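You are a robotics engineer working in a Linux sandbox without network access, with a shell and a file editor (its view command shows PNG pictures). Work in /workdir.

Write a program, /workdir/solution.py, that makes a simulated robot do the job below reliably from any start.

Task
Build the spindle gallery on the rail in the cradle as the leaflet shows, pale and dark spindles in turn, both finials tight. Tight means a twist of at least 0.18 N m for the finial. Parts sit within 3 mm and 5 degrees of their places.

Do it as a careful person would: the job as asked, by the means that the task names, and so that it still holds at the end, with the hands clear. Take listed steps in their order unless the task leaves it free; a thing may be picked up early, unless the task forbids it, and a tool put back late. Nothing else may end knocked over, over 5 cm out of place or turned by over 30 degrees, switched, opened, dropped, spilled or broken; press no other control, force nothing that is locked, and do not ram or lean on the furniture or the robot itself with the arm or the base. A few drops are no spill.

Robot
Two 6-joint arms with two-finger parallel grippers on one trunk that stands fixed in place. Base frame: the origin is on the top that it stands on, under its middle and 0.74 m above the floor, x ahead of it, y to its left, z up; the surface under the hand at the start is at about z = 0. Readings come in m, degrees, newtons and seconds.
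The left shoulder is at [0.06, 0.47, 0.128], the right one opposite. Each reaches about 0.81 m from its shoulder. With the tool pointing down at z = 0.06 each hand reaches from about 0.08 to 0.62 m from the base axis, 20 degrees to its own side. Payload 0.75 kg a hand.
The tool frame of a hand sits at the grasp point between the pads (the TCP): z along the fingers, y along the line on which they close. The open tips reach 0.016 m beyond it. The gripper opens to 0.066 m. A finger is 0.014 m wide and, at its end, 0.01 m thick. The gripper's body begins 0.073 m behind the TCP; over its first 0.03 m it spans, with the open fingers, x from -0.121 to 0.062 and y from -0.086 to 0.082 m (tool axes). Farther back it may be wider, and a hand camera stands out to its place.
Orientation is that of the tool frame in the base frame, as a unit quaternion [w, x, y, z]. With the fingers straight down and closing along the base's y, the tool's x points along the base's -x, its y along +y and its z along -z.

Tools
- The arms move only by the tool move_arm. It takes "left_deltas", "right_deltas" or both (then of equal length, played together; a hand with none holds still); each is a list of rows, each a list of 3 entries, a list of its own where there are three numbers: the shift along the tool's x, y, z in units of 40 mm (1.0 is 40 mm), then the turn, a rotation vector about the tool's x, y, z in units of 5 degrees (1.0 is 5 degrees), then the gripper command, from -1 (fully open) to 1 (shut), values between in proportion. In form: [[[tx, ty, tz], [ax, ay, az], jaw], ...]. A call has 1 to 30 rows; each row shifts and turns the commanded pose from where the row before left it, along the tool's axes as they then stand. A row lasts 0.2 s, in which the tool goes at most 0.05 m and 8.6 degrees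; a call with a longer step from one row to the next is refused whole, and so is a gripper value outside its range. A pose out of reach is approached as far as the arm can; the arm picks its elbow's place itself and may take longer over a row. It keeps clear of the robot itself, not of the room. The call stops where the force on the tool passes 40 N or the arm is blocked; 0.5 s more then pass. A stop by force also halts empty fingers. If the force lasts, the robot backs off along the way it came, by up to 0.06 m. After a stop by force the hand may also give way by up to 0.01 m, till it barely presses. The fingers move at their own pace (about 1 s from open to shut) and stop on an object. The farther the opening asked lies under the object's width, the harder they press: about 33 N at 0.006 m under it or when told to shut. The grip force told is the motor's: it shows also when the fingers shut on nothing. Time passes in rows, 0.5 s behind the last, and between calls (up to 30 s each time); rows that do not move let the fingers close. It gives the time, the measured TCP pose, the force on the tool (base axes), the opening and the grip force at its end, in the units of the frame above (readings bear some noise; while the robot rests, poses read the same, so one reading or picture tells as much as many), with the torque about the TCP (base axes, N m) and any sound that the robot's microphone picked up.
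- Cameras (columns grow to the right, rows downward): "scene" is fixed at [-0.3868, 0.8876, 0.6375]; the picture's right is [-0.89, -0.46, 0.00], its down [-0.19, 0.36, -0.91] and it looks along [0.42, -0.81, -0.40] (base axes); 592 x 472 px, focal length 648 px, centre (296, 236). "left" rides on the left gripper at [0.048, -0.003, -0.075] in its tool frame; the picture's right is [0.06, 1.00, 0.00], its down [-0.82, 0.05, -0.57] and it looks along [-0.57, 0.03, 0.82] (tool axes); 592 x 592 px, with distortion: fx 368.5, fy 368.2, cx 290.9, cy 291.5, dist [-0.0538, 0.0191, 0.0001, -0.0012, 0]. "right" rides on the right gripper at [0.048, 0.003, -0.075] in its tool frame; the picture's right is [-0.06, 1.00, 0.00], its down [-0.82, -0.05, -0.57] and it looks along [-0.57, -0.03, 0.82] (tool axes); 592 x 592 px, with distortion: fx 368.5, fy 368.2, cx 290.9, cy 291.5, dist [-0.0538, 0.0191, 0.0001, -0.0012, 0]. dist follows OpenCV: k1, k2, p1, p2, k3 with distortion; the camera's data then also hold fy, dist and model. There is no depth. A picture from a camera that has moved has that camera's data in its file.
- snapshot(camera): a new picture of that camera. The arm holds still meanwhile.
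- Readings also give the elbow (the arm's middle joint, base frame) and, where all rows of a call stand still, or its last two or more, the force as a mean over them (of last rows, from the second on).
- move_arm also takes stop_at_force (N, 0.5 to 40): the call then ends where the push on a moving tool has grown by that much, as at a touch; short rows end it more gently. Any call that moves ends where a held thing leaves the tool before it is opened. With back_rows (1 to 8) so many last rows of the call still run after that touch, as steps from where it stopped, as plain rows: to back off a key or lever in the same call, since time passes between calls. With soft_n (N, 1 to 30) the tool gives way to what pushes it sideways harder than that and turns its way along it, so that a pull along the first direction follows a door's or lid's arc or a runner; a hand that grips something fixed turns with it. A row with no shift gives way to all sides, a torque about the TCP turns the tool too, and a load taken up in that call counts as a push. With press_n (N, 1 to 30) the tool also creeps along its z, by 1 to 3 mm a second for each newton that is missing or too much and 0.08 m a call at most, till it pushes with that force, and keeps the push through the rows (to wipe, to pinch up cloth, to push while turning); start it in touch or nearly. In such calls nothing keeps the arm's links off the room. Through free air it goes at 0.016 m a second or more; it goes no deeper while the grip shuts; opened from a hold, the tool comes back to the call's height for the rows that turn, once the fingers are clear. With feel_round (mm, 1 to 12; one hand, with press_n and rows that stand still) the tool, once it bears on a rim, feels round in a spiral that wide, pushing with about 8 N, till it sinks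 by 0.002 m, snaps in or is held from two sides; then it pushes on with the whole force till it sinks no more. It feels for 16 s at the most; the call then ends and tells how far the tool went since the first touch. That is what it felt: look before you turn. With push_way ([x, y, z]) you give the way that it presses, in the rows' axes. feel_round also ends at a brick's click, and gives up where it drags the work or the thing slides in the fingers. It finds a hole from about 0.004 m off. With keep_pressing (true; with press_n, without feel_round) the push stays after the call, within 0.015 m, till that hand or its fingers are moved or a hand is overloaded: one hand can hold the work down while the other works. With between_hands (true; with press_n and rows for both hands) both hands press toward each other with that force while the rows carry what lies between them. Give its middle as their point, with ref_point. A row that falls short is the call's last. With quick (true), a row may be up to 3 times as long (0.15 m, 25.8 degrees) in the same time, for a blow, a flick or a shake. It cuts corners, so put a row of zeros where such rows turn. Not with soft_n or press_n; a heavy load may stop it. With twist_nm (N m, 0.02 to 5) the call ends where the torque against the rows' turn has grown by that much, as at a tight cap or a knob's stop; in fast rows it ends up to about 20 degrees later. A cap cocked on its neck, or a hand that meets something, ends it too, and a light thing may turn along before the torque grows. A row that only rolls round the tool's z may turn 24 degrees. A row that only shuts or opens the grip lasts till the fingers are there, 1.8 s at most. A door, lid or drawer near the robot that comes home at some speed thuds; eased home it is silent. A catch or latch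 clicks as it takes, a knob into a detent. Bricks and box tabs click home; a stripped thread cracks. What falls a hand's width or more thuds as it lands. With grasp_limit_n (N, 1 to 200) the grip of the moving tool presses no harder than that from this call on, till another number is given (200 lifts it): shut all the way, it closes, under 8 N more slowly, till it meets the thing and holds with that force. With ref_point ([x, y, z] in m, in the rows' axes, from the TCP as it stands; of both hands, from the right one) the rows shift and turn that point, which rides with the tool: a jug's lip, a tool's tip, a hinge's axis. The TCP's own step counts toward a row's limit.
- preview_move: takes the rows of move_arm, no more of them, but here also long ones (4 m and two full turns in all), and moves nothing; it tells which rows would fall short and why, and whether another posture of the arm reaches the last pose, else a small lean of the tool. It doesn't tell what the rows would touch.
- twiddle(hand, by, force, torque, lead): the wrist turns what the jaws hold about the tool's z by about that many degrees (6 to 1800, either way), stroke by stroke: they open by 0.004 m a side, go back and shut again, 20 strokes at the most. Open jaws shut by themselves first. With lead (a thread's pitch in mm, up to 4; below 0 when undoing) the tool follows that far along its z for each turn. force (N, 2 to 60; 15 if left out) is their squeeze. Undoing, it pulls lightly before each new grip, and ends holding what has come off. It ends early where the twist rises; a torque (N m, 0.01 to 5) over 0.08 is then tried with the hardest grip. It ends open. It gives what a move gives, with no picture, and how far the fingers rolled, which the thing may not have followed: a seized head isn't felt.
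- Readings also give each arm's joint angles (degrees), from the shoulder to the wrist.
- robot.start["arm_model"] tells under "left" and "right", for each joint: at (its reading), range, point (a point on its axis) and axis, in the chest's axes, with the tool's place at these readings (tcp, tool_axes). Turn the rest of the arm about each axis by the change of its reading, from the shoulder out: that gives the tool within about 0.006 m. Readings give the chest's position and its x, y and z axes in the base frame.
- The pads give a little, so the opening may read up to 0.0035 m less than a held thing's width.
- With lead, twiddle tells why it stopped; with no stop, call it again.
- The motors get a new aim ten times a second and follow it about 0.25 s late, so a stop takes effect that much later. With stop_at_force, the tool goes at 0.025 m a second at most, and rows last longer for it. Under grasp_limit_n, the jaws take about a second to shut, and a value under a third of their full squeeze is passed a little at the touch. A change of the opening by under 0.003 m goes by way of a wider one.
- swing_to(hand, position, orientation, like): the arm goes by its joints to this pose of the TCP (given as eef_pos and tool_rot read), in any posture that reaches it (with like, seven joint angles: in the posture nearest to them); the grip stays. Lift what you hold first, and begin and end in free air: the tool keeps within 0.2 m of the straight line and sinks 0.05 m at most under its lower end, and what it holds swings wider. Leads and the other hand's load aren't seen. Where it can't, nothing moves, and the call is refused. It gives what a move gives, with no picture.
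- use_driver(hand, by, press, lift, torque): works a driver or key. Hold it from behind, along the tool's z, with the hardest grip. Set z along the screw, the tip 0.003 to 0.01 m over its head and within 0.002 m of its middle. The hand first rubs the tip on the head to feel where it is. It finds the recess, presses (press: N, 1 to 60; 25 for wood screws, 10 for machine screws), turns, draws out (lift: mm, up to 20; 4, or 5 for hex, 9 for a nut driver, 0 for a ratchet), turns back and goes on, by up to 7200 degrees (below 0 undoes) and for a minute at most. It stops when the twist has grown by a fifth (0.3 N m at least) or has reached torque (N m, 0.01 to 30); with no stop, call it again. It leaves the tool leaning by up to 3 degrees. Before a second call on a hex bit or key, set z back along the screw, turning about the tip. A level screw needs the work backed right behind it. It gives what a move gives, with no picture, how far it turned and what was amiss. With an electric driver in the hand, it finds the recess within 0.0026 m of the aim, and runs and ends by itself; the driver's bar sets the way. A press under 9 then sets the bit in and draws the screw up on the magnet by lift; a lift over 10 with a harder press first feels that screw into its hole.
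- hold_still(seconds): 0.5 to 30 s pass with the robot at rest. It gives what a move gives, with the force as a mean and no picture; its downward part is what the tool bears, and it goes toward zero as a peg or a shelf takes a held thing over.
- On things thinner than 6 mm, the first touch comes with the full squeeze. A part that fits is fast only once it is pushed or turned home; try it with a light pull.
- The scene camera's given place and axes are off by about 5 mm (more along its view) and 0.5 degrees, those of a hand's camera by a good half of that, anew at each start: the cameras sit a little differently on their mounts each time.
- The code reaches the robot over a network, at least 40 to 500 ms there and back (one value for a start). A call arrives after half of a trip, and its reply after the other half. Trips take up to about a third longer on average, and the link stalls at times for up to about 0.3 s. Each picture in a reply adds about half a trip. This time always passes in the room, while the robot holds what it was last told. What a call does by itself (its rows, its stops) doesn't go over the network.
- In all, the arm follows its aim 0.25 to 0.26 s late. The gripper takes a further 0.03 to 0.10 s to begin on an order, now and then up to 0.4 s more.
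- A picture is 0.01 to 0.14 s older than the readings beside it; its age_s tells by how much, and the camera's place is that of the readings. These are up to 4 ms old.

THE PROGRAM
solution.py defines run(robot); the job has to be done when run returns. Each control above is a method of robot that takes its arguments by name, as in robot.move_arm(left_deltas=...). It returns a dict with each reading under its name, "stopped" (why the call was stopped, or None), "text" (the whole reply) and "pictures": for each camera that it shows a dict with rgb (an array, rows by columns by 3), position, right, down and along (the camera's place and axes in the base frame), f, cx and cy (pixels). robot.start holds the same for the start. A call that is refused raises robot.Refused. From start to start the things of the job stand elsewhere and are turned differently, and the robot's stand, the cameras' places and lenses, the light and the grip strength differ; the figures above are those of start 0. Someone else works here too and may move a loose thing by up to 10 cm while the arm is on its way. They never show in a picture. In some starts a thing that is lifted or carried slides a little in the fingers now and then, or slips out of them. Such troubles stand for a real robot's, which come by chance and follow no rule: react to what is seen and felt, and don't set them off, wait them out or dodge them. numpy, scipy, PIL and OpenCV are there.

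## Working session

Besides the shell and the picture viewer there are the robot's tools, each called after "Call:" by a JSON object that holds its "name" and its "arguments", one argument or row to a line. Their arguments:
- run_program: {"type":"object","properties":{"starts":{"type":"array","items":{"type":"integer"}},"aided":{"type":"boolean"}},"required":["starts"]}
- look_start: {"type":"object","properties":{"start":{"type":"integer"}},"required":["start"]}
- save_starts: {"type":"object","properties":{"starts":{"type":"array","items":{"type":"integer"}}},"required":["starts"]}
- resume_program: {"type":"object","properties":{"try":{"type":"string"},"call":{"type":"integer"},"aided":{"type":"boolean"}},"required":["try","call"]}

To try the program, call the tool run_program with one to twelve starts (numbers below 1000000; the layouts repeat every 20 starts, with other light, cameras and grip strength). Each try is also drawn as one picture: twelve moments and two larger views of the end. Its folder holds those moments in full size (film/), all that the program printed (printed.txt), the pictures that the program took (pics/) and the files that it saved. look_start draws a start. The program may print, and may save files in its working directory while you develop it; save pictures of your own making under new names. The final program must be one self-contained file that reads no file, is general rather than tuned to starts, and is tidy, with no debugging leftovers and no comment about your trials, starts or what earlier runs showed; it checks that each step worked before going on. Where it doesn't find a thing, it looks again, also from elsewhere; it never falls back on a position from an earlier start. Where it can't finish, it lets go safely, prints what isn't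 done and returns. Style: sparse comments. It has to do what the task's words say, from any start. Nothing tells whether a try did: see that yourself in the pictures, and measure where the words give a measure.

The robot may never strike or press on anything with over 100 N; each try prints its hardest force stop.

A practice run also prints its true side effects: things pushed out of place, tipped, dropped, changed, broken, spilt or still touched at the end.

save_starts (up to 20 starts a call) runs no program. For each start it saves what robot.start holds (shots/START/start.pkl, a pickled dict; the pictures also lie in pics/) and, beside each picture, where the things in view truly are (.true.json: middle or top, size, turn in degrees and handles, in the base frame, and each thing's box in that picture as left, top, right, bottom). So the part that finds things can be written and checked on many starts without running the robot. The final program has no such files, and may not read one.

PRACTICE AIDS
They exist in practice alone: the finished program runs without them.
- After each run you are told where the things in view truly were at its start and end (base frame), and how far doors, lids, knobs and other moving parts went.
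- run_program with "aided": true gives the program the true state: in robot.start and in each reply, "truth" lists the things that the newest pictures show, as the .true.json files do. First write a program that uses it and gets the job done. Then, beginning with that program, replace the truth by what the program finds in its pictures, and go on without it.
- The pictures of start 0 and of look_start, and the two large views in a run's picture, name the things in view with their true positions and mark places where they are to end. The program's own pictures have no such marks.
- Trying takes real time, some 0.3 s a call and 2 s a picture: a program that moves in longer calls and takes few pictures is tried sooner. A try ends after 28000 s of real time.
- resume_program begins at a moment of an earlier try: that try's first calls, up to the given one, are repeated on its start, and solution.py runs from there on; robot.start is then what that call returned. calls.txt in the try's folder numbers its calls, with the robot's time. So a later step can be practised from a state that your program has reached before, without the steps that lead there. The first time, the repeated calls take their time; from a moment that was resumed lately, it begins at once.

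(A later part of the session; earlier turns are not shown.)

Call:
{"name": "run_program", "arguments": {
  "starts": [112,113,114,115,116,117,118,119,126,131]
}}

```text
start 112: the program ran to its end; ended at 945 s after 545 calls; force stops 0; side effects: none; picture: runs/018_start112/film.png
truly, at the start (base frame, m): top rail middle [0.143, -0.133, 0.008], turned -96.0 degrees; pale spindle middle [0.129, 0.277, 0.047], turned -61.0 degrees; dark spindle middle [0.164, 0.214, 0.047], turned -61.0 degrees; pale spindle middle [0.146, 0.245, 0.047], turned -61.0 degrees; dark spindle middle [0.181, 0.182, 0.047], turned -61.0 degrees; pale spindle middle [0.213, 0.241, 0.047], turned -61.0 degrees; dark spindle middle [0.178, 0.304, 0.047], turned -61.0 degrees; pale spindle middle [0.195, 0.273, 0.047], turned -61.0 degrees; corner post middle [0.211, -0.357, 0.054], turned -97.0 degrees; corner post middle [0.202, -0.427, 0.054], turned -97.0 degrees; finial middle [0.329, -0.442, 0.018], turned -61.0 degrees; finial middle [0.466, -0.286, 0.018], turned 124.0 degrees; leaflet middle [0.437, -0.03, 0.133], turned -84.0 degrees; bottom rail middle [0.24, -0.088, 0.018], turned -90.0 degrees; spindle rack middle [0.179, 0.243, 0.01], turned -61.0 degrees; post rack middle [0.207, -0.392, 0.01], turned -97.0 degrees
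truly, at the end (base frame, m): top rail middle [0.241, -0.088, 0.091], turned -90.0 degrees; pale spindle middle [0.24, -0.178, 0.055], turned -90.0 degrees; pale spindle middle [0.24, 0.002, 0.055], turned -90.0 degrees; dark spindle middle [0.24, -0.148, 0.055], turned -102.0 degrees; corner post middle [0.24, 0.04, 0.062], turned -2.0 degrees; corner post middle [0.24, -0.216, 0.062], turned 0.0 degrees; finial middle [0.24, 0.04, 0.117], turned -1.0 degrees; finial middle [0.466, -0.286, 0.018], turned 124.0 degrees; post rack middle [0.206, -0.392, 0.01], turned -97.0 degrees; spindle rack middle [0.178, 0.247, 0.01], turned -62.0 degrees
! shifted 15 post held 0.97 [-0.1  0.  -2.1  0.1  0.4 -0.1]
! Trouble: the finial is not where it was
! Trouble: the finial is not where it was
! Trouble: the finial is not where it was
! Trouble: the finial is not where it was
! Trouble: the finial is not where it was
! Trouble: the finial is not where it was
! Trouble: the finial is not where it was
Not done: finial
real 1611 cpu 241 looks 182

start 113: the program ran to its end; ended at 942 s after 506 calls; force stops 0; side effects: none; picture: runs/018_start113/film.png
truly, at the start (base frame, m): top rail middle [0.38, -0.009, 0.008], turned -90.0 degrees; pale spindle middle [0.129, 0.278, 0.047], turned -78.0 degrees; dark spindle middle [0.144, 0.208, 0.047], turned -78.0 degrees; pale spindle middle [0.137, 0.243, 0.047], turned -78.0 degrees; dark spindle middle [0.152, 0.173, 0.047], turned -78.0 degrees; pale spindle middle [0.199, 0.22, 0.047], turned -78.0 degrees; dark spindle middle [0.184, 0.29, 0.047], turned -78.0 degrees; pale spindle middle [0.192, 0.255, 0.047], turned -78.0 degrees; corner post middle [0.373, -0.292, 0.054], turned -108.0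 degrees; corner post middle [0.352, -0.358, 0.054], turned -108.0 degrees; finial middle [0.146, -0.283, 0.018], turned 40.0 degrees; bottom rail middle [0.29, -0.038, 0.018], turned -90.0 degrees; leaflet middle [0.546, -0.014, 0.133], turned -85.0 degrees; spindle rack middle [0.168, 0.231, 0.01], turned -78.0 degrees; post rack middle [0.362, -0.325, 0.01], turned -108.0 degrees
truly, at the end (base frame, m): top rail middle [0.29, -0.038, 0.091], turned -90.0 degrees; pale spindle middle [0.29, -0.128, 0.055], turned -105.0 degrees; dark spindle middle [0.29, 0.022, 0.055], turned -89.0 degrees; pale spindle middle [0.29, -0.068, 0.055], turned -75.0 degrees; dark spindle middle [0.29, -0.038, 0.055], turned -89.0 degrees; pale spindle middle [0.29, 0.052, 0.055], turned -148.0 degrees; dark spindle middle [0.29, -0.098, 0.055], turned -90.0 degrees; pale spindle middle [0.29, -0.008, 0.055], turned -75.0 degrees; corner post middle [0.291, -0.166, 0.062], turned -92.0 degrees; corner post middle [0.29, 0.091, 0.062], turned -2.0 degrees; finial middle [0.291, -0.166, 0.117], turned 49.0 degrees; finial middle [0.29, 0.091, 0.117], turned -167.0 degrees; post rack middle [0.362, -0.326, 0.01], turned -108.0 degrees; spindle rack middle [0.163, 0.237, 0.01], turned -77.0 degrees; guide disc middle [0.36, -0.768, 0.006], turned -90.0 degrees
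! shifted 51 pale held 0.86 [-0.3  0.   0.5  0.1  6.8  0. ]
! retry pale 8.3
! shifted 162 finial held 0.87 [-0.5  0.   2.3  0.2  0.8  0.1]
! shifted 163 finial  0.78 [-0.5  1.3 -1.5  0.3  0.1 -0. ]
! shifted 166 finial  0.76 [-0.3  0.6 -1.7  0.6  0.1  0. ]
real 1597 cpu 158 looks 176

start 114: the program ran to its end; ended at 172 s after 345 calls; force stops 0; side effects: none; picture: runs/018_start114/film.png
truly, at the start (base frame, m): top rail middle [0.212, 0.305, 0.008], turned 85.0 degrees; pale spindle middle [0.055, 0.21, 0.047], turned -98.0 degrees; dark spindle middle [0.046, 0.139, 0.047], turned -98.0 degrees; pale spindle middle [0.05, 0.175, 0.047], turned -98.0 degrees; dark spindle middle [0.041, 0.103, 0.047], turned -98.0 degrees; pale spindle middle [0.101, 0.131, 0.047], turned -98.0 degrees; dark spindle middle [0.111, 0.203, 0.047], turned -98.0 degrees; pale spindle middle [0.106, 0.167, 0.047], turned -98.0 degrees; corner post middle [0.173, -0.298, 0.054], turned -93.0 degrees; corner post middle [0.17, -0.368, 0.054], turned -93.0 degrees; finial middle [0.031, -0.331, 0.018], turned 98.0 degrees; finial middle [0.367, -0.249, 0.018], turned -62.0 degrees; leaflet middle [0.456, 0.006, 0.133], turned -92.0 degrees; bottom rail middle [0.19, -0.038, 0.018], turned -90.0 degrees; spindle rack middle [0.076, 0.153, 0.01], turned -98.0 degrees; post rack middle [0.171, -0.333, 0.01], turned -93.0 degrees
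truly, at the end (base frame, m): top rail middle [0.212, 0.305, 0.008], turned 85.0 degrees; pale spindle middle [0.055, 0.21, 0.047], turned -98.0 degrees; dark spindle middle [0.046, 0.139, 0.047], turned -98.0 degrees; pale spindle middle [0.05, 0.175, 0.047], turned -98.0 degrees; dark spindle middle [0.041, 0.103, 0.047], turned -98.0 degrees; pale spindle middle [0.101, 0.131, 0.047], turned -98.0 degrees; dark spindle middle [0.111, 0.203, 0.047], turned -98.0 degrees; pale spindle middle [0.106, 0.167, 0.047], turned -98.0 degrees; corner post middle [0.19, 0.091, 0.062], turned -90.0 degrees; corner post middle [0.169, -0.369, 0.054], turned -92.0 degrees; finial middle [0.031, -0.331, 0.018], turned 98.0 degrees; finial middle [0.367, -0.249, 0.018], turned -62.0 degrees; post rack middle [0.17, -0.334, 0.01], turned -92.0 degrees; guide disc middle [0.26, -0.768, 0.006], turned -90.0 degrees
! shifted 17 post held 0.84 [-0.3 -0.  -0.   0.   2.4 -0.1]
! Trouble: the right hand fell short
! Trouble: there is no way to bring the post to its seat
! Trouble: there is no way to bring the post to its seat
! Trouble: there is no way to bring the post to its seat
! Trouble: there is no way to bring the post to its seat
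! Trouble: there is no way to bring the post to its seat
! Trouble: there is no way to bring the post to its seat
Not done: post
Not done: pale
Not done: pale
Not done: pale
Not done: pale
Not done: dark
Not done: dark
Not done: dark
Not done: top rail
Not done: finial
Not done: finial
real 381 cpu 40 looks 29

start 115: the program ran to its end; ended at 923 s after 586 calls; force stops 0; side effects: none; picture: runs/018_start115/film.png
truly, at the start (base frame, m): top rail middle [0.129, -0.033, 0.008], turned -85.0 degrees; pale spindle middle [0.063, 0.29, 0.047], turned -56.0 degrees; dark spindle middle [0.103, 0.23, 0.047], turned -56.0 degrees; pale spindle middle [0.083, 0.26, 0.047], turned -56.0 degrees; dark spindle middle [0.123, 0.2, 0.047], turned -56.0 degrees; pale spindle middle [0.15, 0.261, 0.047], turned -56.0 degrees; dark spindle middle [0.109, 0.321, 0.047], turned -56.0 degrees; pale spindle middle [0.129, 0.291, 0.047], turned -56.0 degrees; corner post middle [0.19, -0.282, 0.054], turned -79.0 degrees; corner post middle [0.203, -0.351, 0.054], turned -79.0 degrees; finial middle [0.362, -0.04, 0.018], turned 172.0 degrees; finial middle [0.004, -0.304, 0.018], turned 172.0 degrees; bottom rail middle [0.24, -0.038, 0.018], turned -90.0 degrees; leaflet middle [0.506, 0.074, 0.133], turned -91.0 degrees; spindle rack middle [0.116, 0.261, 0.01], turned -56.0 degrees; post rack middle [0.197, -0.317, 0.01], turned -79.0 degrees
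truly, at the end (base frame, m): top rail middle [0.24, -0.038, 0.091], turned -90.0 degrees; pale spindle middle [0.24, -0.128, 0.055], turned -57.0 degrees; dark spindle middle [0.24, -0.098, 0.055], turned -77.0 degrees; pale spindle middle [0.24, -0.068, 0.055], turned -90.0 degrees; dark spindle middle [0.24, 0.022, 0.055], turned -77.0 degrees; pale spindle middle [0.24, 0.052, 0.055], turned -102.0 degrees; dark spindle middle [0.24, -0.038, 0.055], turned -77.0 degrees; pale spindle middle [0.24, -0.008, 0.055], turned -75.0 degrees; corner post middle [0.24, -0.166, 0.062], turned -2.0 degrees; corner post middle [0.24, 0.09, 0.062], turned -2.0 degrees; finial middle [0.24, 0.09, 0.117], turned 132.0 degrees; finial middle [0.241, -0.166, 0.117], turned 137.0 degrees; post rack middle [0.196, -0.316, 0.01], turned -79.0 degrees; spindle rack middle [0.114, 0.265, 0.01], turned -56.0 degrees; guide disc middle [0.31, -0.768, 0.006], turned -90.0 degrees
! shifted 22 post held 0.81 [-0.2  0.  -2.7  0.2  1.   0.1]
! shifted 45 pale held 0.59 [ 2.6  0.  -1.6 -0.9  5.1  0.2]
! shifted 67 pale held 0.9 [ 0.2  0.5 -2.9  0.3  4.   0. ]
real 1721 cpu 193 looks 193

start 116: the program ran to its end; ended at 838 s after 476 calls; force stops 0; side effects: none; picture: runs/018_start116/film.png
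truly, at the start (base frame, m): top rail middle [0.337, -0.048, 0.008], turned -99.0 degrees; pale spindle middle [0.123, 0.237, 0.047], turned -56.0 degrees; dark spindle middle [0.163, 0.177, 0.047], turned -56.0 degrees; pale spindle middle [0.143, 0.207, 0.047], turned -56.0 degrees; dark spindle middle [0.183, 0.148, 0.047], turned -56.0 degrees; pale spindle middle [0.21, 0.209, 0.047], turned -56.0 degrees; dark spindle middle [0.17, 0.268, 0.047], turned -56.0 degrees; pale spindle middle [0.19, 0.238, 0.047], turned -56.0 degrees; corner post middle [0.192, -0.375, 0.054], turned -91.0 degrees; corner post middle [0.191, -0.445, 0.054], turned -91.0 degrees; finial middle [0.121, -0.109, 0.018], turned 131.0 degrees; finial middle [0.134, -0.308, 0.018], turned 36.0 degrees; leaflet middle [0.499, -0.151, 0.133], turned -92.0 degrees; bottom rail middle [0.24, -0.088, 0.018], turned -90.0 degrees; spindle rack middle [0.177, 0.208, 0.01], turned -56.0 degrees; post rack middle [0.191, -0.41, 0.01], turned -91.0 degrees
truly, at the end (base frame, m): top rail middle [0.258, -0.084, 0.096], turned -91.0 degrees; pale spindle middle [0.249, -0.176, 0.057], turned -87.0 degrees; dark spindle middle [0.249, -0.086, 0.057], turned -79.0 degrees; pale spindle middle [0.249, -0.116, 0.057], turned -88.0 degrees; dark spindle middle [0.249, -0.145, 0.057], turned -57.0 degrees; pale spindle middle [0.25, 0.004, 0.057], turned -79.0 degrees; dark spindle middle [0.25, -0.025, 0.057], turned -56.0 degrees; pale spindle middle [0.249, -0.056, 0.057], turned -57.0 degrees; corner post middle [0.252, 0.043, 0.067], turned 0.0 degrees; corner post middle [0.251, -0.213, 0.065], turned 0.0 degrees; finial middle [0.266, 0.045, 0.125], turned 133.0 degrees; finial middle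 [0.134, -0.308, 0.018], turned 36.0 degrees; post rack middle [0.189, -0.409, 0.01], turned -91.0 degrees; spindle rack middle [0.175, 0.214, 0.01], turned -58.0 degrees; leaflet middle [0.499, -0.151, 0.133], turned -92.0 degrees; guide disc middle [0.31, -0.818, 0.006], turned -90.0 degrees
! retry post 12.5
! retry pale 9.9
! shifted 80 pale held 0.77 [-1.  -1.  -0.6 -2.   3.3  0. ]
! Trouble: the rail is not where it was expected
! Trouble: the rail is not where it was expected
! Trouble: the rail is not where it was expected
! Trouble: the rail is not where it was expected
! Trouble: the rail is not where it was expected
! Trouble: the rail is not where it was expected
! Trouble: the rail is not where it was expected
Not done: finial
Not done: finial
real 1424 cpu 180 looks 182

start 117: the program ran to its end; ended at 736 s after 475 calls; force stops 0; side effects: none; picture: runs/018_start117/film.png
truly, at the start (base frame, m): top rail middle [0.4, 0.009, 0.008], turned -85.0 degrees; pale spindle middle [0.331, 0.389, 0.047], turned -89.0 degrees; dark spindle middle [0.333, 0.317, 0.047], turned -89.0 degrees; pale spindle middle [0.332, 0.353, 0.047], turned -89.0 degrees; dark spindle middle [0.333, 0.281, 0.047], turned -89.0 degrees; pale spindle middle [0.389, 0.318, 0.047], turned -89.0 degrees; dark spindle middle [0.387, 0.39, 0.047], turned -89.0 degrees; pale spindle middle [0.388, 0.354, 0.047], turned -89.0 degrees; corner post middle [0.39, -0.207, 0.054], turned -94.0 degrees; corner post middle [0.385, -0.277, 0.054], turned -94.0 degrees; finial middle [0.2, -0.025, 0.018], turned 28.0 degrees; finial middle [0.136, -0.261, 0.018], turned -79.0 degrees; bottom rail middle [0.29, 0.012, 0.018], turned -90.0 degrees; leaflet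 middle [0.549, -0.065, 0.133], turned -87.0 degrees; spindle rack middle [0.36, 0.335, 0.01], turned -89.0 degrees; post rack middle [0.388, -0.242, 0.01], turned -94.0 degrees
truly, at the end (base frame, m): top rail middle [0.29, 0.012, 0.091], turned -90.0 degrees; pale spindle middle [0.29, -0.078, 0.055], turned -105.0 degrees; dark spindle middle [0.29, 0.072, 0.055], turned -149.0 degrees; pale spindle middle [0.29, 0.042, 0.055], turned -34.0 degrees; dark spindle middle [0.29, 0.012, 0.055], turned -90.0 degrees; pale spindle middle [0.29, -0.018, 0.055], turned -76.0 degrees; dark spindle middle [0.29, -0.048, 0.055], turned -166.0 degrees; pale spindle middle [0.29, 0.102, 0.055], turned -90.0 degrees; corner post middle [0.29, 0.14, 0.062], turned -1.0 degrees; corner post middle [0.29, -0.116, 0.062], turned -2.0 degrees; finial middle [0.29, 0.14, 0.117], turned 85.0 degrees; finial middle [0.29, -0.116, 0.117], turned -85.0 degrees; spindle rack middle [0.359, 0.336, 0.01], turned -88.0 degrees; post rack middle [0.386, -0.243, 0.01], turned -95.0 degrees; guide disc middle [0.36, -0.718, 0.006], turned -90.0 degrees
! shifted 19 post held 0.9 [ 0.3 -0.   0.  -0.   0.7  0. ]
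! shifted 60 pale held 0.76 [ 1.7  0.5 -3.8 -0.2  2.8  0. ]
! shifted 160 finial  0.76 [-0.5  0.7 -1.8  0.6  0.1 -0. ]
real 1404 cpu 166 looks 173

start 118: the program ran to its end; ended at 788 s after 554 calls; force stops 0; side effects: none; picture: runs/018_start118/film.png
truly, at the start (base frame, m): top rail middle [0.398, -0.043, 0.008], turned -87.0 degrees; pale spindle middle [0.143, 0.306, 0.047], turned -86.0 degrees; dark spindle middle [0.149, 0.234, 0.047], turned -86.0 degrees; pale spindle middle [0.146, 0.27, 0.047], turned -86.0 degrees; dark spindle middle [0.151, 0.198, 0.047], turned -86.0 degrees; pale spindle middle [0.205, 0.238, 0.047], turned -86.0 degrees; dark spindle middle [0.199, 0.31, 0.047], turned -86.0 degrees; pale spindle middle [0.202, 0.274, 0.047], turned -86.0 degrees; corner post middle [0.215, -0.314, 0.054], turned -82.0 degrees; corner post middle [0.225, -0.384, 0.054], turned -82.0 degrees; finial middle [0.345, -0.217, 0.018], turned 117.0 degrees; finial middle [0.435, -0.31, 0.018], turned 54.0 degrees; bottom rail middle [0.29, -0.038, 0.018], turned -90.0 degrees; spindle rack middle [0.175, 0.254, 0.01], turned -86.0 degrees; leaflet middle [0.543, 0.032, 0.133], turned -94.0 degrees; post rack middle [0.22, -0.349, 0.01], turned -82.0 degrees
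truly, at the end (base frame, m): top rail middle [0.291, -0.038, 0.091], turned -90.0 degrees; pale spindle middle [0.29, -0.128, 0.055], turned -76.0 degrees; dark spindle middle [0.29, 0.022, 0.055], turned -105.0 degrees; pale spindle middle [0.29, -0.068, 0.055], turned -76.0 degrees; dark spindle middle [0.29, -0.038, 0.055], turned -90.0 degrees; pale spindle middle [0.29, 0.052, 0.055], turned -149.0 degrees; dark spindle middle [0.29, -0.098, 0.055], turned -103.0 degrees; pale spindle middle [0.29, -0.008, 0.055], turned -14.0 degrees; corner post middle [0.29, -0.166, 0.062], turned -2.0 degrees; corner post middle [0.29, 0.09, 0.062], turned -2.0 degrees; finial middle [0.291, -0.166, 0.117], turned -172.0 degrees; finial middle [0.29, 0.09, 0.117], turned 67.0 degrees; post rack middle [0.219, -0.352, 0.01], turned -82.0 degrees; spindle rack middle [0.173, 0.256, 0.01], turned -84.0 degrees; guide disc middle [0.36, -0.768, 0.006], turned -90.0 degrees
! shifted 109 top rail  0.91 [44.  23.6  0.  -0.   0.   0.3]
! shifted 175 finial  0.72 [-0.5  0.3 -1.1  0.5  0.1  0. ]
real 1534 cpu 175 looks 190

start 119: the program ran to its end; ended at 823 s after 509 calls; force stops 0; side effects: none; picture: runs/018_start119/film.png
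truly, at the start (base frame, m): top rail middle [0.426, 0.015, 0.008], turned -94.0 degrees; pale spindle middle [0.401, 0.374, 0.047], turned -94.0 degrees; dark spindle middle [0.396, 0.302, 0.047], turned -94.0 degrees; pale spindle middle [0.398, 0.338, 0.047], turned -94.0 degrees; dark spindle middle [0.393, 0.266, 0.047], turned -94.0 degrees; pale spindle middle [0.452, 0.298, 0.047], turned -94.0 degrees; dark spindle middle [0.457, 0.37, 0.047], turned -94.0 degrees; pale spindle middle [0.454, 0.334, 0.047], turned -94.0 degrees; corner post middle [0.331, -0.281, 0.054], turned -95.0 degrees; corner post middle [0.325, -0.351, 0.054], turned -95.0 degrees; finial middle [0.215, -0.114, 0.018], turned 122.0 degrees; finial middle [0.272, -0.145, 0.018], turned 3.0 degrees; bottom rail middle [0.34, 0.012, 0.018], turned -90.0 degrees; spindle rack middle [0.425, 0.318, 0.01], turned -94.0 degrees; leaflet middle [0.587, 0.0, 0.133], turned -86.0 degrees; post rack middle [0.328, -0.316, 0.01], turned -95.0 degrees
truly, at the end (base frame, m): top rail middle [0.34, 0.013, 0.091], turned -90.0 degrees; pale spindle middle [0.34, -0.077, 0.055], turned -103.0 degrees; dark spindle middle [0.34, 0.073, 0.055], turned -149.0 degrees; pale spindle middle [0.34, -0.017, 0.055], turned -77.0 degrees; dark spindle middle [0.34, 0.013, 0.055], turned -91.0 degrees; pale spindle middle [0.34, 0.103, 0.055], turned -166.0 degrees; dark spindle middle [0.34, -0.047, 0.055], turned -166.0 degrees; pale spindle middle [0.34, 0.043, 0.055], turned -60.0 degrees; corner post middle [0.34, 0.14, 0.062], turned 88.0 degrees; corner post middle [0.34, -0.116, 0.062], turned -2.0 degrees; finial middle [0.34, 0.14, 0.117], turned 93.0 degrees; finial middle [0.34, -0.116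, 0.117], turned 85.0 degrees; post rack middle [0.328, -0.317, 0.01], turned -95.0 degrees; spindle rack middle [0.422, 0.319, 0.01], turned -95.0 degrees; guide disc middle [0.41, -0.718, 0.006], turned -90.0 degrees; rubber drum middle [0.41, -0.818, 0.025], turned -90.0 degrees
! shifted 92 dark held 0.78 [-2.2 -0.2  1.9 -0.2  0.6 -0. ]
! shifted 172 finial  0.77 [-0.3  1.  -1.7  0.6  0.1  0. ]
real 1551 cpu 181 looks 186

start 126: the program ran to its end; ended at 927 s after 618 calls; force stops 0; side effects: none; picture: runs/018_start126/film.png
truly, at the start (base frame, m): top rail middle [0.292, -0.083, 0.008], turned -106.0 degrees; pale spindle middle [0.06, 0.341, 0.047], turned -98.0 degrees; dark spindle middle [0.05, 0.269, 0.047], turned -98.0 degrees; pale spindle middle [0.055, 0.305, 0.047], turned -98.0 degrees; dark spindle middle [0.045, 0.234, 0.047], turned -98.0 degrees; pale spindle middle [0.105, 0.262, 0.047], turned -98.0 degrees; dark spindle middle [0.115, 0.333, 0.047], turned -98.0 degrees; pale spindle middle [0.11, 0.297, 0.047], turned -98.0 degrees; corner post middle [0.181, -0.276, 0.054], turned -85.0 degrees; corner post middle [0.187, -0.346, 0.054], turned -85.0 degrees; finial middle [0.02, -0.287, 0.018], turned 35.0 degrees; leaflet middle [0.462, -0.062, 0.133], turned -89.0 degrees; bottom rail middle [0.19, -0.038, 0.018], turned -90.0 degrees; spindle rack middle [0.08, 0.283, 0.01], turned -98.0 degrees; post rack middle [0.184, -0.311, 0.01], turned -85.0 degrees
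truly, at the end (base frame, m): top rail middle [0.19, -0.038, 0.091], turned -90.0 degrees; pale spindle middle [0.19, 0.053, 0.055], turned -105.0 degrees; dark spindle middle [0.19, -0.097, 0.055], turned -90.0 degrees; pale spindle middle [0.19, -0.067, 0.055], turned -134.0 degrees; dark spindle middle [0.19, 0.023, 0.055], turned -90.0 degrees; pale spindle middle [0.19, -0.127, 0.055], turned -90.0 degrees; dark spindle middle [0.19, -0.037, 0.055], turned -121.0 degrees; pale spindle middle [0.19, -0.007, 0.055], turned -75.0 degrees; corner post middle [0.19, 0.091, 0.062], turned -92.0 degrees; corner post middle [0.19, -0.165, 0.062], turned -2.0 degrees; finial middle [0.19, -0.166, 0.117], turned 5.0 degrees; finial middle [0.19, 0.091, 0.117], turned 83.0 degrees; post rack middle [0.183, -0.312, 0.01], turned -86.0 degrees; spindle rack middle [0.08, 0.284, 0.01], turned -97.0 degrees
real 1648 cpu 186 looks 192

start 131: the program ran to its end; ended at 828 s after 510 calls; force stops 0; side effects: none; picture: runs/018_start131/film.png
truly, at the start (base frame, m): top rail middle [0.298, -0.012, 0.008], turned -95.0 degrees; pale spindle middle [0.048, 0.228, 0.047], turned -94.0 degrees; dark spindle middle [0.043, 0.156, 0.047], turned -94.0 degrees; pale spindle middle [0.045, 0.192, 0.047], turned -94.0 degrees; dark spindle middle [0.04, 0.12, 0.047], turned -94.0 degrees; pale spindle middle [0.099, 0.153, 0.047], turned -94.0 degrees; dark spindle middle [0.104, 0.224, 0.047], turned -94.0 degrees; pale spindle middle [0.101, 0.189, 0.047], turned -94.0 degrees; corner post middle [0.212, -0.324, 0.054], turned -119.0 degrees; corner post middle [0.178, -0.385, 0.054], turned -119.0 degrees; finial middle [0.329, -0.338,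 0.018], turned -167.0 degrees; finial middle [0.002, -0.321, 0.018], turned -34.0 degrees; leaflet middle [0.442, -0.054, 0.133], turned -92.0 degrees; bottom rail middle [0.19, -0.088, 0.018], turned -90.0 degrees; post rack middle [0.195, -0.354, 0.01], turned -119.0 degrees; spindle rack middle [0.072, 0.172, 0.01], turned -94.0 degrees
truly, at the end (base frame, m): top rail middle [0.19, -0.087, 0.091], turned -90.0 degrees; pale spindle middle [0.19, -0.117, 0.055], turned -90.0 degrees; dark spindle middle [0.19, -0.087, 0.055], turned -90.0 degrees; pale spindle middle [0.19, -0.057, 0.055], turned -90.0 degrees; dark spindle middle [0.19, -0.028, 0.055], turned -166.0 degrees; pale spindle middle [0.19, -0.177, 0.055], turned 90.0 degrees; dark spindle middle [0.19, -0.148, 0.055], turned -75.0 degrees; pale spindle middle [0.19, 0.003, 0.055], turned -89.0 degrees; corner post middle [0.19, 0.041, 0.062], turned -92.0 degrees; corner post middle [0.19, -0.216, 0.062], turned -92.0 degrees; finial middle [0.19, -0.216, 0.117], turned -102.0 degrees; finial middle [0.19, 0.041, 0.117], turned -80.0 degrees; post rack middle [0.193, -0.355, 0.01], turned -120.0 degrees
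! retry finial 8.6
real 1509 cpu 184 looks 181
```

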